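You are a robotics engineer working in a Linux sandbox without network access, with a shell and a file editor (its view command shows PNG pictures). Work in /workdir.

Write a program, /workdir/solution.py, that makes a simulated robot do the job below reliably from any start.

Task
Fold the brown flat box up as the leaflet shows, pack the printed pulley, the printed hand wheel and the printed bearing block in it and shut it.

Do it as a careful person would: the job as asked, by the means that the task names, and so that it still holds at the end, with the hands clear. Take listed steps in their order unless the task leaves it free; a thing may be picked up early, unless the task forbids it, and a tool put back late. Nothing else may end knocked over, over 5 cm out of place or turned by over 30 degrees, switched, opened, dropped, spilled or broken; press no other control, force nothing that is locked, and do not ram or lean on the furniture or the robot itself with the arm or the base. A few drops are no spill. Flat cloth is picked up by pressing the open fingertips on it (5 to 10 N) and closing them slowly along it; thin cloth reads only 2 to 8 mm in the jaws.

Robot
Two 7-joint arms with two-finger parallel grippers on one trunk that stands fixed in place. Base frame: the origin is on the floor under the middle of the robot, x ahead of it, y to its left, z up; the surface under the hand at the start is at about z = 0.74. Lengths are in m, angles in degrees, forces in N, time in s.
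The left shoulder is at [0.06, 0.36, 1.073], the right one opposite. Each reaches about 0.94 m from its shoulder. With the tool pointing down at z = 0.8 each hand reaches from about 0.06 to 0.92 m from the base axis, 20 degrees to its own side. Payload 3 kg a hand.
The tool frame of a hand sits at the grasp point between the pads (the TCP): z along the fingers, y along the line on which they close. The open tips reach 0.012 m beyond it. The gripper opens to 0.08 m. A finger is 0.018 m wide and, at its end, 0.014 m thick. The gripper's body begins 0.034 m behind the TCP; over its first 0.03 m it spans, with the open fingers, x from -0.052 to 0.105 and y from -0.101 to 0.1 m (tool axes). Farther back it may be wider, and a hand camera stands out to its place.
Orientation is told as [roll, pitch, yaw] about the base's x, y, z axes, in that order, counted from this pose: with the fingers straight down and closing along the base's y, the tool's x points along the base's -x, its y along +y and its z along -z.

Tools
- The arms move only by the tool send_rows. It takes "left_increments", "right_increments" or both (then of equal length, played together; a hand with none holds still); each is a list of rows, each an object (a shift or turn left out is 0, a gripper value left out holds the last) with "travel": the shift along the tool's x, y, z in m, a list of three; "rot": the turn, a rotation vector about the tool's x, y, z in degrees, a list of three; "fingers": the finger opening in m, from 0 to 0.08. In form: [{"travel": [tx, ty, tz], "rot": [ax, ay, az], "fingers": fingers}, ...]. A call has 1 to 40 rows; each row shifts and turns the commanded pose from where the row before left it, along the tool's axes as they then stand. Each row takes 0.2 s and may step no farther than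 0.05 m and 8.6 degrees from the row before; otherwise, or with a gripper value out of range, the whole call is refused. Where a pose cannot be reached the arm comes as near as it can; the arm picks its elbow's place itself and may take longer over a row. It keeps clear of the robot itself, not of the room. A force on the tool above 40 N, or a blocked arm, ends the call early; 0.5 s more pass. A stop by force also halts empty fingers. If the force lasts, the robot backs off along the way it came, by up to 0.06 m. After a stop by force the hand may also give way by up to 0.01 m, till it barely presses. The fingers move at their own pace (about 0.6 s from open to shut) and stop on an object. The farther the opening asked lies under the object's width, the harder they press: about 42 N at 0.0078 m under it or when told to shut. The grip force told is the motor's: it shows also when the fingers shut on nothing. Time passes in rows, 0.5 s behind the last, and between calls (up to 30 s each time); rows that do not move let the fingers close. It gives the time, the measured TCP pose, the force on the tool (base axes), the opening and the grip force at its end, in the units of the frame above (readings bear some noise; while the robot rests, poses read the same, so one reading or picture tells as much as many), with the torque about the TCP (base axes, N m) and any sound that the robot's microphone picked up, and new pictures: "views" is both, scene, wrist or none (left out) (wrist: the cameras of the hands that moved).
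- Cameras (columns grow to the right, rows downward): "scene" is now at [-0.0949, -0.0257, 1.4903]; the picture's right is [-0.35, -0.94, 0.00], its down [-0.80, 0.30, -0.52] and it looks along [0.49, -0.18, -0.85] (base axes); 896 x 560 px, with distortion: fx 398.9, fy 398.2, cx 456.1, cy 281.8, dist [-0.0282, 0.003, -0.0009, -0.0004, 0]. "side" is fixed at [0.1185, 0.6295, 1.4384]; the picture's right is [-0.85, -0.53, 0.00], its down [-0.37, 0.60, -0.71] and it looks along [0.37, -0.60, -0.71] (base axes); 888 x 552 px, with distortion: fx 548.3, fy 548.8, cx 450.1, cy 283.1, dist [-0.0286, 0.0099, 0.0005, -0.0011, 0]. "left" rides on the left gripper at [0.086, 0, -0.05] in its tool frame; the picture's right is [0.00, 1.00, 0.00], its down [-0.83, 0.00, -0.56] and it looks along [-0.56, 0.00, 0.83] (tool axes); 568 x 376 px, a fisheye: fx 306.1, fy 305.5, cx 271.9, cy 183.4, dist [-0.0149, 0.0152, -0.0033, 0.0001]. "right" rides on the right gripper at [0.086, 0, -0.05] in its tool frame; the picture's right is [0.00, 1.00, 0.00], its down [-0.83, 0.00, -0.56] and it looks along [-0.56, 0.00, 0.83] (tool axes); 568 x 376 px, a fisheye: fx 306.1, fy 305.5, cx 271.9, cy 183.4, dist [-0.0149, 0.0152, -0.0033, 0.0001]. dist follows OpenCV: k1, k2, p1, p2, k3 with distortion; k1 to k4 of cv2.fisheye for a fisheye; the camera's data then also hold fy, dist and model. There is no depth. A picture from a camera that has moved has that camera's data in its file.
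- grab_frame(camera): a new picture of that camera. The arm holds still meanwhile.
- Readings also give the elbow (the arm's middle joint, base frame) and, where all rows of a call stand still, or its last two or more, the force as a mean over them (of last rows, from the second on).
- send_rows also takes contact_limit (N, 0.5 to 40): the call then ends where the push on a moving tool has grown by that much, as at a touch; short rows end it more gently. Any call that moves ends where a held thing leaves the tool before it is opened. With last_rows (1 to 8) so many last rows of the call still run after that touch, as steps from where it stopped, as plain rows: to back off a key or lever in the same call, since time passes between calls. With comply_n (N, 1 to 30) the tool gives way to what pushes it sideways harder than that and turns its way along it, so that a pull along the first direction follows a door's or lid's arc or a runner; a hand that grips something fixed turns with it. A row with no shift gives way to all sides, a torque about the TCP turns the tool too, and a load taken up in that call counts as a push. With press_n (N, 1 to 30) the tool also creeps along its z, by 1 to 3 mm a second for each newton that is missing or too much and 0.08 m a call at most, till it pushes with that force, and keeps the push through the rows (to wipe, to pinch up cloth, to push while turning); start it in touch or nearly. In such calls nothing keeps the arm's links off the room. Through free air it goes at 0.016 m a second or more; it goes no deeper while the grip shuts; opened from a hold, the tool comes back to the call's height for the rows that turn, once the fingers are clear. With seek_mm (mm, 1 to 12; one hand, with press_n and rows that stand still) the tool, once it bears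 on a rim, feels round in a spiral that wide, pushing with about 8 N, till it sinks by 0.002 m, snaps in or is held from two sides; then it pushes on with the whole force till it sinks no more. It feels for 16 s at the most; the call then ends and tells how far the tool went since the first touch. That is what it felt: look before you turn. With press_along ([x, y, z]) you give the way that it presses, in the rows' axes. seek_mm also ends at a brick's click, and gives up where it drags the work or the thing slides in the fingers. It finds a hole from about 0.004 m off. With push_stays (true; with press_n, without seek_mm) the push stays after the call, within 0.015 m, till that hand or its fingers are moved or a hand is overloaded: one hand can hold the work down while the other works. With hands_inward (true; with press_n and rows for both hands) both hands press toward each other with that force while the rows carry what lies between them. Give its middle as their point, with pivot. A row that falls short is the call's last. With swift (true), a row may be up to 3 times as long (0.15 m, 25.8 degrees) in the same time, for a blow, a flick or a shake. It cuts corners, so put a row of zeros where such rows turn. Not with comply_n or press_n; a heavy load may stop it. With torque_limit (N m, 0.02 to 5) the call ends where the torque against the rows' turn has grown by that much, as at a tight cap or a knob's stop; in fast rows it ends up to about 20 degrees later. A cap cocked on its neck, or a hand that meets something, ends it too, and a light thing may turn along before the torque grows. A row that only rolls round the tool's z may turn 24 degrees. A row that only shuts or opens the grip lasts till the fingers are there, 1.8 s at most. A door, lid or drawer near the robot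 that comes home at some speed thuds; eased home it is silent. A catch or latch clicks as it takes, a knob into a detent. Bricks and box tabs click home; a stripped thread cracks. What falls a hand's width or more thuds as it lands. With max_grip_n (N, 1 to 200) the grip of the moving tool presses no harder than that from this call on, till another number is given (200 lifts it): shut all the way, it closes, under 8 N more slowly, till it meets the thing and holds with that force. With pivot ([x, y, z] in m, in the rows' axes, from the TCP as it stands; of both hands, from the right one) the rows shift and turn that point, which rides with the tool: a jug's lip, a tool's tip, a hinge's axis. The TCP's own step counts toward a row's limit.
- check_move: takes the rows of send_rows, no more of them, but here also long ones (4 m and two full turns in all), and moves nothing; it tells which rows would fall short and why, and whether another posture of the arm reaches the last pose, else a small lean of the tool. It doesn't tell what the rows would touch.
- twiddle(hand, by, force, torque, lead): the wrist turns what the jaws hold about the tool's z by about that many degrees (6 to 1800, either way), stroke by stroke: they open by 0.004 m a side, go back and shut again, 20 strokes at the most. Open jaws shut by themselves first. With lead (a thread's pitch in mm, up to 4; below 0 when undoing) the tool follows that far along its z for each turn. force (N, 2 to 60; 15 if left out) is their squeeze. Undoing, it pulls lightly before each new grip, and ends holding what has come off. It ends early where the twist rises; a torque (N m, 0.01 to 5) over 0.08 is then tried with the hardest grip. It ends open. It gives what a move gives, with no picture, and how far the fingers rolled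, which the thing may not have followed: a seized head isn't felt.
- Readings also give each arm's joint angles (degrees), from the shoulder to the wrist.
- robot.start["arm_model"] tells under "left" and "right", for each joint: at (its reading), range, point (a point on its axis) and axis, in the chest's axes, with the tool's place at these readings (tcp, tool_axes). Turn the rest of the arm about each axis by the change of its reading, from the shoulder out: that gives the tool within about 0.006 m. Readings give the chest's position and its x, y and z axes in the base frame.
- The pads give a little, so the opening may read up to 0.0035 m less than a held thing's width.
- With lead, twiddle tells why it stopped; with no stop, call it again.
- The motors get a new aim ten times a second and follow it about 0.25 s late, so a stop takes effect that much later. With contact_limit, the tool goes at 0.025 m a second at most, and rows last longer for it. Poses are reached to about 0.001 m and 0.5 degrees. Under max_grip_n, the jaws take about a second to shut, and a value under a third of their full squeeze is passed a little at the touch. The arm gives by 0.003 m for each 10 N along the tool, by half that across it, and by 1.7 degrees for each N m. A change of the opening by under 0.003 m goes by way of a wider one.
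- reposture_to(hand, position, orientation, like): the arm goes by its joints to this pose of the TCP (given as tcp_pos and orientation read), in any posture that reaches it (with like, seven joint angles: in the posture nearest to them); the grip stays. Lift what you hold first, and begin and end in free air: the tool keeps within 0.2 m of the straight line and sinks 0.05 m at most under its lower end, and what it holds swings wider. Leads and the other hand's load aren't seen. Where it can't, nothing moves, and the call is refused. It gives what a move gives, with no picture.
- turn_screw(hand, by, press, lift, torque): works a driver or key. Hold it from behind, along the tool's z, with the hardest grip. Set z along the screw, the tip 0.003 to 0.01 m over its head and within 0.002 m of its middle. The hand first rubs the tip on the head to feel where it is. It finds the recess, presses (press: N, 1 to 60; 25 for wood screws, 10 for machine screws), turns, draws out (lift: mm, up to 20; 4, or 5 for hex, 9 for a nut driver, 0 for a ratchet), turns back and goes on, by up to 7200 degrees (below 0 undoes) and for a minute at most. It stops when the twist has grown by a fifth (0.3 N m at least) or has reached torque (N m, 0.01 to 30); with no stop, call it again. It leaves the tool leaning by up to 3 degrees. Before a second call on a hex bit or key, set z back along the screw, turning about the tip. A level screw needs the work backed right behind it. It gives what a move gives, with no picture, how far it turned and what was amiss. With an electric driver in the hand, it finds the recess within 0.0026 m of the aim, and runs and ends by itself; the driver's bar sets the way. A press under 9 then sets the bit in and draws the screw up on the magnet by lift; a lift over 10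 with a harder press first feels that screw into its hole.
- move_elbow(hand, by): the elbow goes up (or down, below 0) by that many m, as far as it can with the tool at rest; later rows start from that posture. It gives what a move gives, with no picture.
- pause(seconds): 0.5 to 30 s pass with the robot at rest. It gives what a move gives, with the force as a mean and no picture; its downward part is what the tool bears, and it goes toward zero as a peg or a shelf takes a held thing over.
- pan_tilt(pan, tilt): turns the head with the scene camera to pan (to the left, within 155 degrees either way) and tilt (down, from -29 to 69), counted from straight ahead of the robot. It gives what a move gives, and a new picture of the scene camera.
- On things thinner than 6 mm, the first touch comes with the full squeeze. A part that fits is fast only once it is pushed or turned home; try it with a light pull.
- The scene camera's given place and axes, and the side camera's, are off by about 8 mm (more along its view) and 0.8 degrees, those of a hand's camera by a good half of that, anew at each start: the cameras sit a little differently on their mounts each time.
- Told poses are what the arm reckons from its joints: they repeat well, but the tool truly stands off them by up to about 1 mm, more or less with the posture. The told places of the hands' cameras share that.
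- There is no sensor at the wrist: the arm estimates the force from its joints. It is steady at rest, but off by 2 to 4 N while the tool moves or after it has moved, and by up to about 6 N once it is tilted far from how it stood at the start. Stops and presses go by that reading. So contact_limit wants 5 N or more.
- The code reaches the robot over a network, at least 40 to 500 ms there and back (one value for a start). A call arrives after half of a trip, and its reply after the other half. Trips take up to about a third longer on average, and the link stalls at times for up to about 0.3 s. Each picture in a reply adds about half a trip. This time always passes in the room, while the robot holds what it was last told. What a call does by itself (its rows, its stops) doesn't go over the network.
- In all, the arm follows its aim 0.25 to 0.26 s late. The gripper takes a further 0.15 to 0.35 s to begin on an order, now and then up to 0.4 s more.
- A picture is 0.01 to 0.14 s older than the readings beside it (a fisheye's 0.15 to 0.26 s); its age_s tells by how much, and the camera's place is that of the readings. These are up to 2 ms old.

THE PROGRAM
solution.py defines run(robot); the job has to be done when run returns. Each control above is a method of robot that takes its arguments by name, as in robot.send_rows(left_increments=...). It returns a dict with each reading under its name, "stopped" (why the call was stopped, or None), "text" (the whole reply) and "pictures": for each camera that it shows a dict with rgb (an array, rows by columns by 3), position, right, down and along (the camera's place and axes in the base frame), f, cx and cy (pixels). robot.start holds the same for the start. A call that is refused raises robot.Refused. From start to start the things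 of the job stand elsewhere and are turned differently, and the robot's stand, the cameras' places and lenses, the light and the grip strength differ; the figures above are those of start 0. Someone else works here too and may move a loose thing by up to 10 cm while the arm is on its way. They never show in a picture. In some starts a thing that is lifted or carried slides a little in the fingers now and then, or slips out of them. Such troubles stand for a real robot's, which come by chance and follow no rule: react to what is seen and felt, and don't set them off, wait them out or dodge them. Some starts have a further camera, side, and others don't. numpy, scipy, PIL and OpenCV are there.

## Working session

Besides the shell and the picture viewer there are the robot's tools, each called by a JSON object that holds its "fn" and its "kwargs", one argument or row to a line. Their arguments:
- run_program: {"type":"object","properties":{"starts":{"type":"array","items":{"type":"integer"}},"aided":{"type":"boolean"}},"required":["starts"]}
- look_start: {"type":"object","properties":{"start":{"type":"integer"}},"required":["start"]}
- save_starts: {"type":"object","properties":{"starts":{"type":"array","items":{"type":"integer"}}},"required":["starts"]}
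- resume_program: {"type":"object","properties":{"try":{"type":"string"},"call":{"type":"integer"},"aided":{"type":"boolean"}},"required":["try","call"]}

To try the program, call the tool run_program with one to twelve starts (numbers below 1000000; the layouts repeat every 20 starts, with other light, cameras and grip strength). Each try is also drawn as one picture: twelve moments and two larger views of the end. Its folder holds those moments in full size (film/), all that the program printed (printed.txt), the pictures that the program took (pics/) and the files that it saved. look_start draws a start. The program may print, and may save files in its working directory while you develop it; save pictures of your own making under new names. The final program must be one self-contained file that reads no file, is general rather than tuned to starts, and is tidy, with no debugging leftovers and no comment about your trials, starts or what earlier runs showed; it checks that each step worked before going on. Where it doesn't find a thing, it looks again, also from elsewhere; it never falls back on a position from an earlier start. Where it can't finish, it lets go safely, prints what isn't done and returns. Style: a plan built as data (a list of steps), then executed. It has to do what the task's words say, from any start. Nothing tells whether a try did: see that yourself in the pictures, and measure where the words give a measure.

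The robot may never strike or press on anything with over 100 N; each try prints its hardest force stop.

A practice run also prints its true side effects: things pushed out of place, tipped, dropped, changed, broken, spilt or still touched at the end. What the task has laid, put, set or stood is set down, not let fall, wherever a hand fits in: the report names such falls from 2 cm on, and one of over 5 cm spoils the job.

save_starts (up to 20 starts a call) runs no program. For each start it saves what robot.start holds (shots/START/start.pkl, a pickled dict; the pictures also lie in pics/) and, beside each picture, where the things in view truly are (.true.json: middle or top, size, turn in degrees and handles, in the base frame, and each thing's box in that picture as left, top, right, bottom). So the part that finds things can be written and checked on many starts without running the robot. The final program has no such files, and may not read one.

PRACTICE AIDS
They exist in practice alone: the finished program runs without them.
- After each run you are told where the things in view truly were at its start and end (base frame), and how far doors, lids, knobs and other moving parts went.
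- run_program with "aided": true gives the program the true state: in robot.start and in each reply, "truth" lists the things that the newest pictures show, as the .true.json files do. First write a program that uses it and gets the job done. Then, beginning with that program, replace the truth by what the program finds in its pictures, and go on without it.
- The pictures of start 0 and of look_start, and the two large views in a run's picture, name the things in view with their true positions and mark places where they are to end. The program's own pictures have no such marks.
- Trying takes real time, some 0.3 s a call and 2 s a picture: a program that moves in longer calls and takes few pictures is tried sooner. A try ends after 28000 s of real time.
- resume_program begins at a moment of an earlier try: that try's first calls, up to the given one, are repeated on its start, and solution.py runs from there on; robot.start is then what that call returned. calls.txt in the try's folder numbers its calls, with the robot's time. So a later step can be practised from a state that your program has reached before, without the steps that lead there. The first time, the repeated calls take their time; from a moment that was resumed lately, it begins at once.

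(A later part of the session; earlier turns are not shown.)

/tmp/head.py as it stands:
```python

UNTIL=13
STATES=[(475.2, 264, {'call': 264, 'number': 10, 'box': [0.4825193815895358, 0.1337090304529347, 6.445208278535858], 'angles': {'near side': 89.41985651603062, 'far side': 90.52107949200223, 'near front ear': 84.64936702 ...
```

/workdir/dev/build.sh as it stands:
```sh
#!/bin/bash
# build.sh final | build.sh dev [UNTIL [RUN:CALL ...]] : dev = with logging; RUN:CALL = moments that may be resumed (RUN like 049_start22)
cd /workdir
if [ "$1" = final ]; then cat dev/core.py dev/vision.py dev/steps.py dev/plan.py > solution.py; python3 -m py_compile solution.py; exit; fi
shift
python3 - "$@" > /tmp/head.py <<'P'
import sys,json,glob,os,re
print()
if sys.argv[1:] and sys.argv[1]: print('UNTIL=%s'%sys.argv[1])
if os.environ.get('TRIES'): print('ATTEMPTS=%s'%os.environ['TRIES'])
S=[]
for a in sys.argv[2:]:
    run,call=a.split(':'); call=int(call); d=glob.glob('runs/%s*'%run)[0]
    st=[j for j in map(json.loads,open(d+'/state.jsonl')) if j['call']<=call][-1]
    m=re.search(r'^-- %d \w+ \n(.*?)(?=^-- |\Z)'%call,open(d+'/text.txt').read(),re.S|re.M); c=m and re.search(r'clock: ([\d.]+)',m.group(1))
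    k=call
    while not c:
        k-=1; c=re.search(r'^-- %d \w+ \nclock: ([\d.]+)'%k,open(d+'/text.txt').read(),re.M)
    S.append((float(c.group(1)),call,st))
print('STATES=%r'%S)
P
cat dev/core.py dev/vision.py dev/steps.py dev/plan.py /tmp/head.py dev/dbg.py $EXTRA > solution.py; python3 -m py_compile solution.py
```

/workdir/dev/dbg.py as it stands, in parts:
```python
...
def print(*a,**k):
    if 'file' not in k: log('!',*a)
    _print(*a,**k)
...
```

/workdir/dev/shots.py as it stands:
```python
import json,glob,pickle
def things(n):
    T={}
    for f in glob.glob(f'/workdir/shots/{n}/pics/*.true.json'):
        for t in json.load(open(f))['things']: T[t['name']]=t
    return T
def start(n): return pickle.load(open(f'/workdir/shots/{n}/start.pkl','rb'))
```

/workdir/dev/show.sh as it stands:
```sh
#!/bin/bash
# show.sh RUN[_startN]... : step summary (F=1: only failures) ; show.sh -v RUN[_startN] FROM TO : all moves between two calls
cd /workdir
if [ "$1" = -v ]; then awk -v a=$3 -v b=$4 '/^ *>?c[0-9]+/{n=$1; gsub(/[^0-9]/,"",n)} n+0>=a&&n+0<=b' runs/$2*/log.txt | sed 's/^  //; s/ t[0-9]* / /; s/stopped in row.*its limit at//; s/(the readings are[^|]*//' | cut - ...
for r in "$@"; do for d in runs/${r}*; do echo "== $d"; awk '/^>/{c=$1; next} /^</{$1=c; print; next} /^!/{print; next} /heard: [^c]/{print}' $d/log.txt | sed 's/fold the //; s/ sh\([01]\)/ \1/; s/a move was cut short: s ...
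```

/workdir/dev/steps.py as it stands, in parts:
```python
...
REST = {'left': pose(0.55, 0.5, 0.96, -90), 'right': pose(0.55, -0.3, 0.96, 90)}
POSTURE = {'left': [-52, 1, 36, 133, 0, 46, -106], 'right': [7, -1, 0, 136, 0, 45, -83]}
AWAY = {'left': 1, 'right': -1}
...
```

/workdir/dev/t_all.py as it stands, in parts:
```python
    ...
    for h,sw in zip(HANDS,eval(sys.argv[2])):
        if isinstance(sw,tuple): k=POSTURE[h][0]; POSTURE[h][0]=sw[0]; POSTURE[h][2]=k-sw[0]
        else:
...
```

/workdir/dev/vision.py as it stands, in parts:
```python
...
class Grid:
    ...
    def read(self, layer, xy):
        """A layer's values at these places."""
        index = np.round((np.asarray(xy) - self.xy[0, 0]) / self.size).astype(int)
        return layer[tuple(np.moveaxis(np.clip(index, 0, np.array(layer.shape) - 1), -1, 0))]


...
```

```bash
cd /workdir; sed -i 's/k=POSTURE\[h\]\[0\];/k=POSTURE[h][0]+POSTURE[h][2];/' dev/t_all.py; cat runs/052*/log.txt | grep -v " rest \| view " | cut -c1-170; cat runs/052*/text.txt | grep -A8 reposture | grep "left_joint" | head -3
```

```text
resumed 264 475.2
>c265 t475 pack the pulley J1 [6 -8]
  c266 t479 pack R[145.8 -358.5 62.4] e[1.6 -0.3 0.4] F[1 -2 -1] w75.9  | Lbe=87 Lfe=90 Rbe=87 Rfe=90 box=[-0 1 1] y-0 t0 fw=89 in=93 part=[142 -355 10] t0 top=86
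  c269 t481 pack R[143.5 -356.4 32.8] e[1.6 -0.5 0.8] F[1 -0 -2] w75.9  | 
  c270 t483 pack R[143.8 -357.1 10.4] e[1.9 -1.2 0.4] F[0 -0 -1] w75.9  | 
  c271 t484 pack R[143.8 -357.1 10.6] e[1.9 -1.2 0.6] F[0 -1 -1] w46.5/33  | part=[141 -357 10] t0
  c272 t486 pack R[143.4 -356.6 25.6] e[1.5 -0.7 0.6] F[1 -1 -5] w46.5/32  | part=[141 -357 25] t0
  c273 t490 pack R[-39.2 25.3 76.2] e[2.8 -0.7 -1.8] F[1 2 -1] w46.5/33  | Ls=89 Rs=89 part=[-41 25 76] t1
  c274 t492 pack R[-39.0 25.2 34.6] e[3.0 -0.8 -1.4] F[0 1 -2] w46.5/33  | part=[-41 25 34] t1
  c275 t494 pack R[-39.1 25.0 13.4] e[0.0 0.0 0.0] F[0 -0 -2] w46.5/33 STOP stopped in row 6 (right hand): the force on the tool changed by as much as was asked; the comm
  c276 t495 pack R[-39.1 25.0 13.3] e[0.0 0.0 -0.1] F[1 -0 -2] w58.4  | 
  c277 t496 pack R[-39.2 24.9 90.2] e[-0.1 -0.1 0.2] F[1 0 -0] w58.4  | 
< ok pack the pulley sh0.89 (0.483 0.133 6) err[-0 2] -0.4 Lbe=80/87 part [-41 25] true [-41 25 13]
>c283 t507 pack the hand wheel J1 [-51 33]
  c284 t510 pack R[36.6 -337.6 62.6] e[-1.3 0.1 0.6] F[0 1 -2] w79.8  | part=[38 -336 10] t0
  c287 t512 pack R[37.3 -335.9 32.6] e[-1.3 0.4 0.6] F[-0 1 -1] w79.8  | 
  c288 t514 pack R[37.5 -336.0 10.5] e[-1.1 0.3 0.5] F[-0 -1 -2] w79.8  | 
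  c289 t516 pack R[37.4 -335.9 10.5] e[-1.1 0.4 0.5] F[-0 0 -2] w49.0/33  | 
  c290 t517 pack R[38.1 -335.7 25.7] e[-0.4 0.6 0.7] F[1 1 -1] w49.0/33  | part=[38 -336 25] t0
  c291 t521 pack R[38.1 25.4 77.6] e[0.1 -0.6 -0.4] F[1 1 -3] w49.0/33  | part=[38 26 77] t0
  c292 t522 pack R[38.2 26.1 36.2] e[0.2 0.1 0.2] F[1 0 -1] w49.0/33  | part=[39 27 36] t0
  c293 t524 pack R[38.3 26.1 13.5] e[0.3 0.1 1.0] F[0 1 -0] w49.0/33  | part=[39 27 13] t0
  c294 t525 pack R[38.2 26.1 12.5] e[0.2 0.1 0.0] F[-0 1 -1] w61.0  | 
  c295 t527 pack R[37.5 25.6 90.3] e[-0.5 -0.4 0.3] F[-1 2 -3] w61.0  | 
< ok pack the hand wheel sh0.89 (0.483 0.133 6) err[-0 2] -0.4 Rfe=84/90 Lbe=80/87 part [43 27] true [39 27 13]
>c300 t535 pack the bearing block J1 [-51 36]
  c301 t537 pack R[-80.9 -240.3 63.5] e[-0.4 -0.6 1.5] F[1 1 -1] w63.9  | part=[-79 -238 10] t0
  c304 t540 pack R[-78.7 -238.9 32.5] e[-0.1 -0.0 0.5] F[-2 1 -0] w63.9  | 
  c305 t541 pack R[-79.0 -239.2 11.0] e[-0.3 -0.3 1.0] F[-0 1 -1] w63.9  | 
  c306 t542 pack R[-79.0 -239.3 11.0] e[-0.3 -0.4 1.0] F[-0 1 -1] w35.2/33  | part=[-79 -239 10] t0
  c307 t544 pack R[-78.6 -239.0 25.9] e[0.0 -0.2 0.9] F[0 2 -2] w35.2/33  | part=[-79 -239 25] t0
  c308 t547 pack R[2.3 -30.1 78.4] e[0.3 -0.1 0.4] F[0 1 -2] w35.2/33  | part=[2 -30 77] t0
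  c309 t548 pack R[2.0 -30.6 37.0] e[0.0 -0.6 1.0] F[-1 1 -0] w35.2/32  | part=[2 -31 36] t1
  c310 t550 pack R[1.6 -30.5 14.1] e[-0.4 -0.5 1.6] F[1 -0 1] w35.2/33  | part=[1 -31 13] t0
  c311 t551 pack R[1.6 -30.4 12.9] e[-0.4 -0.4 0.4] F[2 1 -1] w47.1  | 
  c312 t552 pack R[1.8 -30.6 90.8] e[-0.2 -0.6 0.8] F[3 0 -2] w47.1  | 
< ok pack the bearing block sh0.89 (0.483 0.133 6) err[-1 2] -0.4 Lfe=84/90 Rfe=84/90 Lbe=80/87 part [2 -32] true [1 -31 13]
! The box is folded, packed and shut.
left_joint angles: [-51.1, 1.4, 35.2, 133.1, -1.4, 45.8, -104.8]
```

```bash
cd /workdir && sed -i "s/POSTURE = {'left': \[-52, 1, 36, 133, 0, 46, -106\], 'right': \[7, -1, 0, 136, 0, 45, -83\]}/POSTURE = {'left': [-45, 1, 29, 133, 0, 46, -106], 'right': [-12, -1, 19, 136, 0, 45, -83]}/" dev/steps.py && grep -n "^POSTURE" dev/steps.py; TRIES=2 dev/build.sh dev "" 049_start25:264
```

```text
7:POSTURE = {'left': [-45, 1, 29, 133, 0, 46, -106], 'right': [-12, -1, 19, 136, 0, 45, -83]}
```

{"fn": "resume_program", "kwargs": {
  "try": "049_start25",
  "call": 264,
  "aided": true
}}

```text
start 25: the program ran to its end; ended at 853 s after 218 calls; force stops 1, the hardest at 40 N; side effects: none; picture: runs/053_start25/film.png
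truly, at the start (base frame, m): brown flat box middle [0.555, 0.124, 0.741], turned 6.0 degrees; printed pulley middle [0.663, -0.203, 0.75], turned -30.0 degrees; brown flat box inside top [0.555, 0.126, 0.743], turned 6.0 degrees; printed hand wheel middle [0.558, -0.196, 0.75], turned 151.0 degrees; printed bearing block middle [0.431, -0.112, 0.75], turned -19.0 degrees; cloth tray middle [0.65, -0.46, 0.76], turned -90.0 degrees; brown flat box back wall middle [0.544, 0.241, 0.741], turned to -0.0 degrees (shut 90.0, open 0.0); brown flat box inner wall middle [0.572, -0.05, 0.741], turned to 0.0 degrees (shut 90.0, open 0.0); brown flat box right back ear middle [0.655, 0.251, 0.741], turned to 0.0 degrees (shut 90.0, open 0.0); brown flat box left back ear middle [0.432, 0.229, 0.741], turned to 0.0 degrees (shut 90.0, open 0.0); brown flat box right side middle [0.667, 0.135, 0.741], turned to 0.0 degrees (shut 90.0, open 0.0); brown flat box left side middle [0.443, 0.113, 0.741], turned to 0.0 degrees (shut 90.0, open 0.0); brown flat box wall top middle [0.569, -0.021, 0.741], turned to -0.0 degrees (shut 90.0, open 0.0); brown flat box lid middle [0.533, 0.352, 0.741], turned to 0.0 degrees (shut 90.0, open 0.0); brown flat box front wall middle [0.567, 0.007, 0.741], turned to -0.0 degrees (shut 90.0, open 0.0); brown flat box right lid wing middle [0.634, 0.366, 0.741], turned to 0.0 degrees (shut 90.0, open 0.0)
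truly, at the end (base frame, m): brown flat box middle [0.473, -0.119, 0.741], turned 0.0 degrees; printed pulley middle [0.431, -0.095, 0.753], turned -38.0 degrees; brown flat box inside top [0.473, -0.118, 0.743], turned 0.0 degrees; printed hand wheel middle [0.51, -0.095, 0.753], turned 144.0 degrees; printed bearing block middle [0.47, -0.15, 0.753], turned 0.0 degrees; brown flat box wall top middle [0.472, -0.208, 0.793], turned to 86.2 degrees (shut 90.0, open 0.0); brown flat box front wall middle [0.472, -0.211, 0.767], turned to 89.4 degrees (shut 90.0, open 0.0); brown flat box inner wall middle [0.472, -0.204, 0.768], turned to 92.9 degrees (shut 90.0, open 0.0); brown flat box right side middle [0.56, -0.12, 0.767], turned to 89.0 degrees (shut 90.0, open 0.0); cloth tray middle [0.65, -0.46, 0.76], turned -90.0 degrees; brown flat box left side middle [0.386, -0.119, 0.767], turned to 89.7 degrees (shut 90.0, open 0.0); brown flat box right back ear middle [0.532, -0.03, 0.767], turned to 87.4 degrees (shut 90.0, open 0.0); brown flat box right lid wing middle [0.555, 0.037, 0.863], turned to 92.5 degrees (shut 90.0, open 0.0); brown flat box left back ear middle [0.415, -0.03, 0.767], turned to 87.6 degrees (shut 90.0, open 0.0); brown flat box back wall middle [0.473, -0.008, 0.758], turned to 40.4 degrees (shut 90.0, open 0.0); brown flat box lid middle [0.474, 0.053, 0.85], turned to 20.3 degrees (shut 90.0, open 0.0)
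truly, parts that move: brown flat box back wall turns from 90 (shut) to 0 (open) degrees: -0 at the start, -0.1 to 90.5 on the way, 40.4 at the end; brown flat box inner wall turns from 90 (shut) to 0 (open) degrees: 0 at the start, 0 to 93.3 on the way, 92.9 at the end; brown flat box right back ear turns from 90 (shut) to 0 (open) degrees: 0 at the start, 0 to 90 on the way, 87.4 at the end; brown flat box left back ear turns from 90 (shut) to 0 (open) degrees: 0 at the start, 0 to 90 on the way, 87.6 at the end; brown flat box right side turns from 90 (shut) to 0 (open) degrees: 0 at the start, 0 to 89.1 on the way, 89 at the end; brown flat box left side turns from 90 (shut) to 0 (open) degrees: 0 at the start, 0 to 89.8 on the way, 89.7 at the end; brown flat box wall top turns from 90 (shut) to 0 (open) degrees: -0 at the start, -0 to 86.2 on the way, 86.2 at the end; brown flat box lid turns from 90 (shut) to 0 (open) degrees: 0 at the start, -0.2 to 48.9 on the way, 20.3 at the end
raise the back wall and shut the lid: a move was cut short: stopped in row 2 (right hand): the force on the tool passed its limit at 40 N (the readings are from after the stop); the commanded pose is now the measured one
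raise the back wall and shut the lid: the jaws did not close on the card as they should
Not done: raise the back wall and shut the lid
```

```bash
cd /workdir; dev/show.sh 053; W=190 dev/show.sh -v 053 316 480 | grep -v " rest \| view \|feel_\|^c[0-9]* pin"
```

```text
== runs/053_start25
>c265 ok pack the pulley 0.89 (0.483 0.133 6) err[-0 2] -0.4 Lfe=85/90 Lbe=80/87 part [-41 26] true [-41 25 13]
>c284 ok pack the hand wheel 0.89 (0.483 0.133 6) err[-0 2] -0.4 Lfe=85/90 Lbe=80/87 part [41 28] true [38 26 13]
>c303 ok pack the bearing block 0.89 (0.483 0.134 6) err[-0 2] -0.4 Lfe=85/90 Lbe=80/87 part [-1 -30] true [-2 -29 13]
>c322 ok make room for the wings 0.82 (0.471 -0.070 0) err[-0 1] -0.0 Lfe=83/90 Lbe=80/87
>c336 ok far wing in 0.84 (0.476 -0.070 2) err[-0 1] -0.6 Lfe=83/90 Rfe=83/90 Lbe=80/87 Rw=93/93
>c368 ok near wing in 0.87 (0.494 -0.071 6) err[-0 1] -0.6 Lfe=82/90 Rfe=82/90 Lbe=80/87 Lw=103/94
>c408 ok make room for the lid 0.92 (0.471 -0.069 0) err[-0 1] -0.4 Lfe=83/90 Rfe=83/90 Lbe=80/87
>c422 ok flap in 0.92 (0.471 -0.070 0) err[-0 1] -0.4 Lfe=83/90 Rfe=83/90 Lbe=80/87 flap=64/64
! raise the back wall and shut the lid:  row 2 (right hand):  at 40 N (the readings are from after the stop); the commanded pose is now the measured o
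>c451 FAIL raise the back wall and shut the lid 0.96 (0.473 -0.121 -0) err[-0 2] 0.3 Lfe=83/90 Rfe=83/90 Lbe=80/88 lid=22/29
! raise the back wall and shut the lid: the jaws did not close on the card as they should
>c471 FAIL raise the back wall and shut the lid 0.96 (0.473 -0.122 -0) err[-0 3] 0.4 Lfe=83/90 Rfe=84/90 Lbe=80/88
! Not done: raise the back wall and shut the lid
< ok pack the bearing block sh0.89 (0.483 0.134 6) err[-0 2] -0.4 Lfe=85/90 Lbe=80/87 part [-1 -30] true [-2 -29 13]
>c322 make room for the wings J1 [-20 32]
c323 slide R[-86.1 -29.7 83.2] e[0.8 0.3 -0.3] F[-0 0 -2] w34.7  | 
c325 slide R[-85.7 -29.8 32.3] e[1.0 0.2 -1.2] F[0 0 -2] w34.7  | 
c326 grip_card R[-85.8 -29.7 32.3] e[0.9 0.3 -1.2] F[-0 2 -2] w2.8/32  | box=[1 1 0] y-0 t0
c327 slide R[-124.3 -221.5 32.9] e[0.5 -0.5 -0.6] F[-1 -0 -2] w2.8/33  | box=[-34 -200 1] y-6 t0
c328 slide R[-86.2 -30.4 33.0] e[0.5 -0.4 -0.5] F[-0 -0 -1] w34.7  | box=[1 1 0] y0 t0
c329 slide R[-86.4 -31.0 83.1] e[0.5 -1.0 -0.4] F[0 2 -3] w34.7  | 
< ok make room for the wings sh0.82 (0.471 -0.070 0) err[-0 1] -0.0 Lfe=83/90 Lbe=80/87
>c336 fold the far wing in J1 [-20 -4]
c337 fold_far_wing R[-16.9 204.8 29.7] e[1.1 -0.2 -0.3] F[1 2 -2] L[144.2 329.0 101.6] e[-0.3 -1.0 1.6] F[0 -0 1]  | box=[-0 1 0] y-0 t0
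c343 start_panel L[144.1 274.5 42.7] e[-0.4 -1.5 2.7] F[1 2 1]  | 
c351 lift_panel L[129.8 277.6 24.1] e[3.7 1.3 -0.2] F[8 4 -0]  | Rw=32 box=[2 1 1] y1 t0
c352 lift_panel L[146.9 276.6 24.1] e[0.4 0.6 0.1] F[-2 0 1]  | Rw=10
c358 sweep_panel L[62.4 274.8 17.9] e[1.2 -1.6 1.5] F[5 -4 5]  | Rw=156 box=[5 2 0] y1 t0
c359 pause  | 
c360 sweep_panel L[62.1 275.0 17.6] e[0.9 -1.4 1.2] F[4 -4 4]  | 
c361 sweep_panel L[147.2 276.4 38.3] e[0.7 0.4 -0.7] F[-1 0 2]  | Rw=93
< ok fold the far wing in sh0.84 (0.476 -0.070 2) err[-0 1] -0.6 Lfe=83/90 Rfe=83/90 Lbe=80/87 Rw=93/93
>c368 fold the near wing in J1 [-20 -5]
c369 fold_near_wing L[12.9 284.8 30.5] e[-1.1 -0.2 0.5] F[-0 -1 1] R[-145.0 179.2 99.2] e[-0.5 -0.8 -0.8] F[1 0 -2]  | box=[-0 1 1] y-1 t0
c374 start_panel R[-145.0 210.4 39.2] e[-0.5 -1.6 -0.8] F[1 1 -2]  | 
c382 lift_panel R[-129.9 211.6 25.0] e[-3.8 -1.4 -1.9] F[-8 -1 -4]  | Lw=33 box=[1 1 1] y0 t0
c383 lift_panel R[-146.1 211.4 23.8] e[0.4 -0.6 -0.2] F[1 -0 -2]  | Lw=11
c389 sweep_panel R[-111.1 212.1 31.9] e[-2.0 -0.2 1.4] F[-6 -1 2]  | Lw=67 box=[1 1 0] y0 t0
c390 pause  | Lw=68
c391 sweep_panel R[-110.5 212.2 32.0] e[-1.5 -0.1 1.5] F[-5 -1 2]  | 
c392 sweep_panel R[-146.2 211.9 34.7] e[0.3 -0.1 -0.3] F[0 -0 -1]  | Lw=36 box=[1 1 1] y0 t0
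c393 fold_near_wing L[30.0 302.6 15.2] e[-0.0 0.6 0.2] F[-0 -1 1]  | 
c397 finish_panel R[-146.2 211.8 9.9] e[0.3 -0.2 -0.1] F[-0 3 -3]  | 
c398 sweep_panel R[-62.9 211.9 16.2] e[-0.4 0.6 1.6] F[-4 3 3]  | Lw=157 box=[19 -1 1] y3 t0 flap=2
c399 pause  | Lw=158
c400 sweep_panel R[-62.4 212.2 15.4] e[0.1 0.9 0.8] F[-4 2 1]  | 
c401 sweep_panel R[-145.0 212.4 39.4] e[1.5 0.4 -0.6] F[-1 0 -1]  | Lw=94
< ok fold the near wing in sh0.87 (0.494 -0.071 6) err[-0 1] -0.6 Lfe=82/90 Rfe=82/90 Lbe=80/87 Lw=103/94
>c408 make room for the lid J1 [-19 -7]
c409 slide R[-85.9 -29.0 83.0] e[0.6 1.0 -0.5] F[0 1 -2] w35.0  | box=[-0 1 0] y-1 t0
c411 slide R[-85.5 -29.9 32.9] e[1.1 0.1 -0.6] F[-0 1 -0] w35.0  | 
c412 grip_card R[-85.3 -29.9 33.1] e[1.3 0.1 -0.4] F[1 1 -1] w2.5/33  | box=[1 1 1] y0 t0
c413 slide R[-111.8 -17.8 33.3] e[1.2 -0.1 -0.2] F[-0 1 -2] w2.5/33  | Ls=90 box=[-23 6 1] y-6 t0
c414 slide R[-85.3 -30.0 33.3] e[1.3 0.0 -0.2] F[0 1 -2] w34.5  | box=[1 2 0] y0 t0
c415 slide R[-85.2 -30.3 83.2] e[1.3 -0.3 -0.3] F[1 1 -3] w34.5  | 
< ok make room for the lid sh0.92 (0.471 -0.069 0) err[-0 1] -0.4 Lfe=83/90 Rfe=83/90 Lbe=80/87
>c422 fold the flap in J1 [-19 -6]
c423 fold_flap R[26.0 207.0 28.7] e[1.0 0.0 -1.3] F[1 -0 -2] L[-27.3 378.6 60.1] e[0.7 -0.9 0.1] F[-1 2 0]  | box=[-0 1 0] y-0 t0
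c435 lift_panel L[-28.1 364.6 25.8] e[-0.8 2.2 -0.1] F[-4 10 3]  | flap=36
c436 lift_panel L[-28.0 379.7 24.0] e[-0.0 0.2 0.3] F[0 -1 0]  | flap=13
c437 fold_flap L[0.3 375.1 30.1] e[0.3 0.1 0.1] F[-0 0 2]  | 
c441 sweep_panel L[0.2 314.0 34.4] e[0.5 0.6 0.8] F[1 6 1]  | flap=110
c442 pause  | 
c443 sweep_panel L[-0.7 314.0 33.9] e[-0.4 0.6 0.3] F[1 4 1]  | 
c444 sweep_panel L[-0.0 375.2 36.6] e[-0.0 0.2 -0.4] F[1 -1 1]  | flap=64
< ok fold the flap in sh0.92 (0.471 -0.070 0) err[-0 1] -0.4 Lfe=83/90 Rfe=83/90 Lbe=80/87 flap=64/64
>c451 raise the back wall and shut the lid J1 [-32 -6]
c452 raise_lid R[-1.3 -79.8 78.4] e[-1.3 1.2 0.3] F[-2 1 -1] L[-1.2 343.7 60.0] e[-1.2 -0.4 0.1] F[0 2 1] w36.1  | box=[-0 1 1] y-0 t0
c454 raise_lid R[0.5 -81.1 59.3] e[2.6 0.9 6.7] F[-1 4 16]  | box=[-0 1 1] y-0 t1
c455 raise_lid L[0.3 325.7 20.8] e[0.3 0.4 -0.5] F[-1 0 2] w36.1  | 
c456 grip_card L[0.2 326.0 21.2] e[0.2 0.7 -0.1] F[-2 1 1] w2.5/33  | 
c457 raise_lid L[0.4 151.2 234.6] e[0.4 0.0 0.2] F[-1 2 2] w2.5/33  | Rbe=87 flap=41 lid=14
c458 pause  | 
c459 raise_lid L[1.0 296.2 121.7] e[1.0 0.4 0.1] F[-1 -0 2] w2.8/33  | box=[-0 -0 1] y-0 t0 flap=56 lid=2
c460 raise_lid L[1.0 296.3 121.7] e[1.0 0.5 0.1] F[-1 1 1] w35.7  | box=[-0 -0 0] y-0 t0
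c461 raise_lid L[0.6 301.7 164.4] e[0.6 0.5 0.2] F[0 1 -0] w35.7  | 
c462 lean_lid L[0.5 337.2 52.7] e[0.5 0.0 -0.1] F[2 1 1]  | flap=62
c463 lean_lid L[0.7 214.1 172.8] e[0.7 -0.5 0.2] F[2 3 -0]  | box=[-0 -0 1] y-0 t0 flap=64 lid=8
c464 lean_lid L[1.2 131.3 157.9] e[1.2 -0.1 -0.4] F[2 1 -0] w79.8  | bw=82 lid=11
c465 lean_lid L[1.3 71.1 77.1] e[1.3 0.0 0.6] F[2 2 2] w79.8  | Lbe=90 Rbe=90 box=[-0 -0 0] y-0 t0 bw=90 lid=44
c466 lean_lid L[1.3 66.3 70.4] e[1.3 0.3 1.0] F[0 0 4] w79.8  | lid=49
c467 tuck_flap R[0.6 -82.4 59.8] e[0.0 0.0 0.0] F[-1 1 -2] w3.7 STOP  40 N | 
! raise the back wall and shut the lid: a move was cut short:  40 N 
c468 let_go L[1.1 66.6 200.3] e[-0.0 -0.1 0.3] F[1 1 0] w79.8 R[0.7 -82.4 188.8] e[0.1 0.1 -1.0] F[-2 2 -4]  | Lbe=88 Rbe=88 box=[-1 -49 0] y1 t0 bw=64 flap=65 lid=29
< FAIL raise the back wall and shut the lid sh0.96 (0.473 -0.121 -0) err[-0 2] 0.3 Lfe=83/90 Rfe=83/90 Lbe=80/88 lid=22/29
>c471 raise the back wall and shut the lid J1 [-11 -10]
c472 raise_lid R[-0.5 -81.9 77.4] e[-0.5 -0.9 -0.7] F[-3 2 -3] L[-0.2 345.7 59.3] e[-0.2 1.3 -0.5] F[-0 -1 1] w36.1  | box=[-0 2 0] y0 t0 flap=65 lid=20
c474 raise_lid R[0.3 -81.0 59.0] e[2.5 0.9 6.4] F[-1 4 18]  | box=[-0 2 1] y0 t0
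c475 raise_lid L[0.2 324.8 21.7] e[0.2 -0.6 0.4] F[-1 1 0] w36.1  | 
c476 grip_card L[-0.1 324.9 20.7] e[-0.1 -0.5 -0.6] F[-0 0 0]  | 
! raise the back wall and shut the lid: the jaws did not close on the card as they should
c477 let_go L[0.6 324.7 150.2] e[0.7 -0.2 -0.5] F[0 2 -0] R[-1.0 -81.5 182.2] e[-1.4 -0.5 -6.8] F[-3 1 -2]  | box=[-0 2 0] y0 t0
< FAIL raise the back wall and shut the lid sh0.96 (0.473 -0.122 -0) err[-0 3] 0.4 Lfe=83/90 Rfe=84/90 Lbe=80/88
```

```bash
cd /workdir && awk '/^-- 466 /,/^-- 468/' runs/053*/text.txt | cut -c1-400; grep -n "def tuck_flap" -A32 dev/steps_v3.py; grep -A14 "astride\|tuck" runs/042*/log.txt | head -30 | cut -c1-200; ls runs/053*/film
```

```text
-- 466 send_rows 
clock: 825.6
left_tcp_pos: [0.4721, 0.0056, 0.8185]
left_orientation: [-47.3, 0.0, 0.5]
left_ft_force: [0.2, 0.5, 3.6]
left_ft_torque: [-0.1, -0.05, 0.0]
left_gripper_width: 0.0798
left_grasp_force: 0.1
left_joint angles: [14.5, 26.1, 21.0, 130.5, 95.9, 29.8, -57.2]
left_elbow: [0.254, 0.2791, 1.3231]
right_tcp_pos: [0.4724, -0.1585, 0.8091]
right_orientation: [0.0, -35.2, 90.4]
right_ft_force: [-1.9, 1.2, 16.6]
right_ft_torque: [-0.01, -0.16, -0.06]
right_gripper_width: 0.0
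right_grasp_force: 26.0
right_joint angles: [-1.1, 18.9, 22.2, 142.3, 74.7, 27.1, -141.2]
right_elbow: [0.235, -0.332, 1.3468]
left joints allow a turn about the tool's z of: [150.0, -170.0]
chest position: [-0.0005, 0.0002, 1.0729]
chest axes: [[1.0, 0.0, 0.0003], [0.0, 1.0, -0.0001], [-0.0003, 0.0001, 1.0]]
head pan, tilt: [8.0, 52.1]
-- 467 send_rows 
clock: 826.4
left_tcp_pos: [0.4719, 0.006, 0.8186]
left_orientation: [-47.2, 0.1, 0.5]
left_ft_force: [0.5, 0.5, 2.4]
left_ft_torque: [-0.12, -0.02, -0.01]
left_gripper_width: 0.0798
left_grasp_force: 0.4
left_joint angles: [14.5, 26.0, 21.0, 130.6, 95.8, 29.8, -57.1]
left_elbow: [0.254, 0.2791, 1.3231]
right_tcp_pos: [0.4726, -0.1589, 0.8096]
right_orientation: [0.1, -35.3, 90.3]
right_ft_force: [-1.2, 0.9, -2.1]
right_ft_torque: [-0.01, -0.2, -0.02]
right_gripper_width: 0.0037
right_grasp_force: 0.0
right_joint angles: [-1.2, 18.7, 22.2, 142.4, 74.6, 27.3, -141.0]
right_elbow: [0.2339, -0.3319, 1.3479]
right joints allow a turn about the tool's z of: [260.0, -70.0]
chest position: [-0.0002, 0.0002, 1.0729]
chest axes: [[1.0, 0.0, 0.0], [0.0, 1.0, -0.0001], [0.0, 0.0001, 1.0]]
head pan, tilt: [8.0, 52.1]
stops so far: 1, the hardest at 40 N
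stopped in row 2 (right hand): the force on the tool passed its limit at 40 N (the readings are from after the stop); the commanded pose is now the measured one
-- 468 send_rows 
426:    def tuck_flap(self):
427-        def tucker(y, z=0.065):
428-            return pose(0, y - FINGER_X * cosd(18), z - FINGER_X * sind(18), 90, (0, -18))
429-
430-        now = self.at('right')
431-        self.go(right=[raised(now, 0.012), changed(now, y=-0.15, z=0.07), tucker(-0.135)], step=0.02, tag='leave')
432-        self.arms.settle('right')
433-        for a in (30, 24, 19):
434-            self.go(left=[self.loaded('left', self.astride(a), np.array([0, 0.5, 3]))], step=0.004, turn=2, tag='lid%d' % a)
435-        snap(self.robot, 'right')
436-        for y in (-0.1, -0.09, -0.078):
437-            self.go(right=[tucker(y)], step=0.004, tag='tuck')
438-        for a in (16, 12):
439-            self.go(left=[self.loaded('left', self.astride(a), np.array([0, 0.5, 6]))], step=0.002, turn=1, tag='lid%d' % a)
440-        self.go(right=[tucker(-0.12)], step=0.01, tag='out')
441-        snap(self.robot, 'right')
442-        for a in (8, 4, 0, -2):
443-            self.go(left=[self.loaded('left', self.astride(a), np.array([0, 0.5, 6]))], step=0.002, turn=1, tag='lid%d' % a)
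c330 t581 astride L[1.0 65.9 70.5] e[1.0 -0.0 1.1] F[-1 1 4] w80.0  | Lw=86 lid=48
c332 t583 leave R[0.1 -143.4 62.0] e[0.1 0.1 -0.2] F[0 -1 -1]  | box=[-0 -2 0] y0 t0 lid=47
c333 t585 lid30 L[0.5 61.7 65.4] e[0.8 -0.2 1.7] F[0 1 4] w80.0  | Lw=87 box=[-2 -5 0] y0 t0 lid=57
c334 t586 lid24 L[0.2 59.1 61.8] e[0.5 -0.6 1.2] F[-0 1 3] w80.0  | box=[-1 -6 0] y0 t0 lid=64
c335 t587 lid19 L[0.2 57.3 59.0] e[0.5 -0.7 1.1] F[-0 0 3] w80.0  | box=[-2 -7 0] y0 t0 lid=68
c337 t589 tuck R[-0.1 -108.9 62.2] e[-0.1 -0.4 -0.0] F[0 -2 -1]  | flap=68 lid=68
c338 t590 tuck R[-0.2 -99.7 61.8] e[-0.2 -1.1 -0.4] F[0 -4 -3]  | box=[-1 -8 0] y0 t0 flap=82 lid=66
c339 t592 tuck R[-0.1 -87.1 61.9] e[-0.1 -0.5 -0.3] F[0 -3 -4]  | flap=102
c340 t593 lid16 L[1.4 56.8 61.0] e[2.1 -0.8 6.1] F[-0 3 10] w80.0  | box=[-0 -9 0] y0 t0 flap=108 lid=67
c341 t594 lid12 L[1.2 56.2 54.7] e[1.9 -0.3 2.2] F[1 3 4] w79.8  | bw=89 flap=117 lid=77
c342 t596 out R[0.4 -128.5 62.6] e[0.4 0.0 0.4] F[-3 -2 1]  | box=[-1 -9 0] y0 t0 flap=95 lid=78
c344 t597 lid8 L[0.1 54.8 51.1] e[0.7 -0.8 1.1] F[2 2 4] w79.8  | lid=82
c345 t598 lid4 L[0.2 54.4 48.8] e[0.9 -0.4 1.4] F[0 1 2] w80.0  | Lw=88 box=[-1 -10 0] y0 t0 flap=92 lid=87
c346 t600 lid0 L[0.1 53.9 46.4] e[0.8 -0.4 1.7] F[1 1 5] w80.0  | flap=90 lid=91
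c347 t601 lid-2 L[-0.1 53.2 45.4] e[0.6 -0.8 2.1] F[2 1 4] w79.8  | bw=90 flap=88 lid=92
c350 t609 ease L[-0.5 53.0 55.6] e[0.1 -1.0 0.3] F[0 -2 -0] w80.0  | 
c351 t612 off L[0.1 53.9 155.9] e[0.7 -0.2 0.6] F[-0 -0 -1] w80.0  | 
c354 t622   | 
00_474s.png
01_502s.png
02_534s.png
03_571s.png
04_595s.png
05_639s.png
06_707s.png
07_728s.png
08_779s.png
09_793s.png
10_840s.png
11_853s.png
```

```bash
cd /workdir && python3 - <<'P'
import re,glob
for d in sorted(glob.glob('runs/05[23]*')):
    t=open(d+'/text.txt').read()
    last={}
    for blk in t.split('-- ')[1:]:
        k=blk.split()[:2]
        for h in('left','right'):
            m=re.search(h+r'_joint angles: \[(.*?)\]',blk)
            if m:
                q=[float(x) for x in m.group(1).split(',')]
                if k[1]=='reposture_to' and h in last: print(d[5:],k[0],h,[round(x,1) for x in last[h][:3]],'->',[round(x,1) for x in q[:3]]) if h=='left' or max(abs(a-b) for a,b in zip(q,last[h]))>1 else 0
                last[h]=q
P
grep -c . runs/053*/calls.txt; grep reposture runs/053*/calls.txt | tail -5 | cut -c1-250
```

```text
052_start25 279 left [5.8, 1.2, -21.7] -> [-51.1, 1.4, 35.2]
053_start25 279 left [5.8, 1.2, -21.7] -> [-20.3, 1.1, 4.4]
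053_start25 280 left [-20.3, 1.1, 4.4] -> [-20.3, 1.1, 4.4]
053_start25 298 left [-20.4, 1.2, 4.3] -> [-20.3, 1.2, 4.3]
053_start25 299 left [-20.3, 1.2, 4.3] -> [-20.3, 1.2, 4.3]
053_start25 317 left [-20.3, 1.1, 4.3] -> [-20.3, 1.1, 4.3]
053_start25 318 left [-20.3, 1.1, 4.3] -> [-20.3, 1.1, 4.3]
053_start25 331 left [-20.2, 1.2, 4.3] -> [-20.2, 1.2, 4.3]
053_start25 363 left [-20.1, 1.1, 4.2] -> [-20.1, 1.0, 4.2]
053_start25 403 left [-18.7, 1.2, 2.9] -> [-18.8, 1.2, 2.8]
053_start25 417 left [-18.7, 1.1, 2.8] -> [-18.7, 1.1, 2.8]
053_start25 446 left [-31.6, 1.6, 15.7] -> [-31.7, 1.1, 15.6]
053_start25 470 left [-11.3, 1.2, -4.5] -> [-11.4, 1.2, -4.6]
053_start25 479 left [-10.6, 1.2, -5.4] -> [-10.5, 1.2, -5.4]
053_start25 480 left [-10.5, 1.2, -5.4] -> [-10.5, 1.3, -5.4]
482
417 727.9 s reposture_to
446 780.0 s reposture_to
470 835.3 s reposture_to
479 851.0 s reposture_to
480 851.8 s reposture_to
```

```bash
cd /workdir; ls; ls dev; wc -l dev/core.py dev/vision.py dev/steps.py dev/plan.py; cat dev/core.py
```

```text
__pycache__
dev
pics
runs
shots
solution.py
start0
both.py
build.sh
cam.py
clr.py
core.py
core_v3.py
ctrl.npy
dbg.py
dbg_v3.py
dry.py
e1.py
e2.py
e3.py
e4.py
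e5.py
e6.py
e7.py
e8.py
e9.py
fake.py
fitk.py
fitprobe.py
fitprobe2.py
fitprobe3.py
keyposes.py
kin.py
lib0.py
lib1.py
m0.png
m1.png
montage.py
pairs.py
plan.py
shots.py
show.sh
steps.py
steps_v1.py
steps_v2.py
steps_v3.py
t_all.py
t_fake.py
t_fake2.py
t_trace.py
vis.py
vision.py
x1.py
  173 dev/core.py
  322 dev/vision.py
  688 dev/steps.py
   48 dev/plan.py
 1231 total
"""Folds a flat mailer box up with two arms, packs three printed parts in it and shuts it."""
from collections import namedtuple

import cv2
import numpy as np
from scipy.spatial.transform import Rotation

HANDS = ('left', 'right')
TOOL_DOWN = np.diag([-1.0, 1.0, -1.0])
TIP_AHEAD = 0.012           # finger ends beyond the TCP
FINGER_Y = 0.0135           # pad to the outer face of a finger's end
FINGER_X = 0.009            # half a finger's width
TABLE_Z = 0.74
SHOULDER = {'left': np.array([0.06, 0.36]), 'right': np.array([0.06, -0.36])}


class Trouble(Exception):
    """A step did not come out as it should."""


def sind(a):
    return np.sin(np.radians(a))


def cosd(a):
    return np.cos(np.radians(a))


def turn2(a):
    return np.array([[cosd(a), -sind(a)], [sind(a), cosd(a)]])


def wrap(a):
    return (a + 180.0) % 360.0 - 180.0


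# ---------------------------------------------------------------- poses
# A pose is [x, y, z, yaw, lean_x, lean_y, jaws]: the middle of the finger ends, the turn about the
# vertical, the way the wrist leans (degrees) and the opening.

def pose(x, y, z, yaw, lean=(0, 0), jaws=0.0):
    return np.array([x, y, z, yaw, lean[0], lean[1], jaws], float)


def axes_of(p):
    lean = Rotation.from_rotvec(np.radians([-p[5], p[4], 0.0]))
    return (lean * Rotation.from_euler('z', p[3], degrees=True)).as_matrix() @ TOOL_DOWN


def corner_drop(p):
    """How far the lowest corner of the fingers lies under their middle."""
    R = axes_of(p)
    return FINGER_X * abs(R[2, 0]) + (FINGER_Y + p[6] / 2) * abs(R[2, 1])


def raised(p, dz):
    return p + np.array([0, 0, dz, 0, 0, 0, 0])


def changed(p, **parts):
    q = np.array(p, float)
    for name, value in parts.items():
        q[dict(x=0, y=1, z=2, yaw=3, lean=slice(4, 6), jaws=6)[name]] = value
    return q


class Frame:
    """A place and a turn on the table."""

    def __init__(self, x, y, yaw):
        self.xy, self.yaw = np.array([x, y], float), float(yaw)

    def point(self, xy):
        return self.xy + np.asarray(xy, float) @ turn2(self.yaw).T

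    def local(self, xy):
        return (np.asarray(xy, float) - self.xy) @ turn2(self.yaw)

    def out(self, p):
        return np.r_[self.point(p[:2]), p[2] + TABLE_Z, p[3] + self.yaw, turn2(self.yaw) @ p[4:6], p[6]]

    def into(self, p):
        return np.r_[self.local(p[:2]), p[2] - TABLE_Z, p[3] - self.yaw, p[4:6] @ turn2(self.yaw), p[6]]


class Arms:
    """Moves both hands along lists of poses and keeps track of what they were told."""

    def __init__(self, robot):
        self.robot, self.last, self.clicks = robot, robot.start, 0
        self.aim = {hand: pose(0, 0, 0, 0, jaws=self.last[hand + '_gripper_width']) for hand in HANDS}
        for hand in HANDS:
            self.aim[hand][3] = {'left': -75, 'right': 90}[hand]
            self.settle(hand)

    def take(self, reply):
        self.last = reply
        self.clicks += str(reply.get('heard')).count('click')

    def measured(self, hand):
        Q = Rotation.from_euler('xyz', self.last[hand + '_orientation'], degrees=True).as_matrix()
        up = Q[:, 2]
        slant = np.hypot(up[0], up[1])
        lean = up[:2] / max(slant, 1e-9) * np.degrees(np.arctan2(slant, up[2]))
        Z = Rotation.from_rotvec(np.radians([lean[1], -lean[0], 0.0])).as_matrix() @ Q
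        yaw = self.aim[hand][3] + wrap(np.degrees(np.arctan2(Z[1, 0], Z[0, 0])) - self.aim[hand][3])
        return np.r_[np.array(self.last[hand + '_tcp_pos']) - TIP_AHEAD * up, yaw, lean, self.width(hand)]

    def width(self, hand):
        return self.last[hand + '_gripper_width']

    def force(self, hand):
        return np.array(self.last[hand + '_ft_force'])

    def give(self, hand, force):
        """How far the arm yields to a force on the tool."""
        radial = self.aim[hand][:2] - SHOULDER[hand]
        radial /= np.linalg.norm(radial)
        along, up = force[:2] @ radial, force[2]
        return 1e-3 * np.r_[0.33 * force[:2] + radial * (0.13 * along + 0.17 * up), 0.39 * up + 0.17 * along]

    def settle(self, hand):
        """Takes the measured pose as the commanded one."""
        self.aim[hand] = changed(self.measured(hand), jaws=self.aim[hand][6])

    def rows(self, hand, poses, step, turn):
        rows, now = [], self.aim[hand]
        for goal in poses:
            count = 1
            while True:
                way = [now + (goal - now) * k / count for k in range(count + 1)]
                axes = [axes_of(p) for p in way]
                tcps = [p[:3] - TIP_AHEAD * R[:, 2] for p, R in zip(way, axes)]
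                shifts = [R.T @ (b - a) for R, a, b in zip(axes, tcps, tcps[1:])]
                turns = [Rotation.from_matrix(A.T @ B).as_rotvec(degrees=True) for A, B in zip(axes, axes[1:])]
                over = max(np.linalg.norm(shifts, axis=1).max() / step, np.linalg.norm(turns, axis=1).max() / turn,
                           abs(goal[3] - now[3]) / count / turn)
                if over <= 1.001:
                    break
                count = max(count + 1, int(count * over))
            for shift, rot in zip(shifts, turns):
                rows.append({'travel': shift.tolist(), 'rot': rot.tolist(), 'fingers': float(np.clip(goal[6], 0, 0.08))})
            now = goal
        self.aim[hand] = np.array(now, float)
        return rows

    def move(self, ways, step=0.04, turn=8.0, **options):
        """Plays {hand: [poses]}; tells why it stopped, or None."""
        rows = {hand: self.rows(hand, poses, step, turn) for hand, poses in ways.items()}
        count = max(map(len, rows.values()))
        for first in range(0, count, 40):
            part = {hand + '_increments': (r + [{}] * (count - len(r)))[first:first + 40] for hand, r in rows.items()}
            self.take(self.robot.send_rows(**part, **options))
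            if self.last['stopped']:
                for hand in rows if 'contact_limit' in options and '40 N' not in self.last['stopped'] else HANDS:
                    self.settle(hand)
                break
        return self.last['stopped']

    def reposture(self, hand, goal, like):
        """Goes to a pose by the joints, in the posture nearest to the given one."""
        R = axes_of(goal)
        angles = Rotation.from_matrix(R @ TOOL_DOWN).as_euler('xyz', degrees=True)
        self.last = self.robot.reposture_to(hand=hand, position=(goal[:3] - TIP_AHEAD * R[:, 2]).tolist(),
                                            orientation=angles.tolist(), like=list(like))
        self.aim[hand] = changed(goal, jaws=self.aim[hand][6])
        self.settle(hand)

    def joints(self, hand):
        return np.array(self.last[hand + '_joint angles'])

    def pause(self, seconds):
        self.take(self.robot.pause(seconds=seconds))
```

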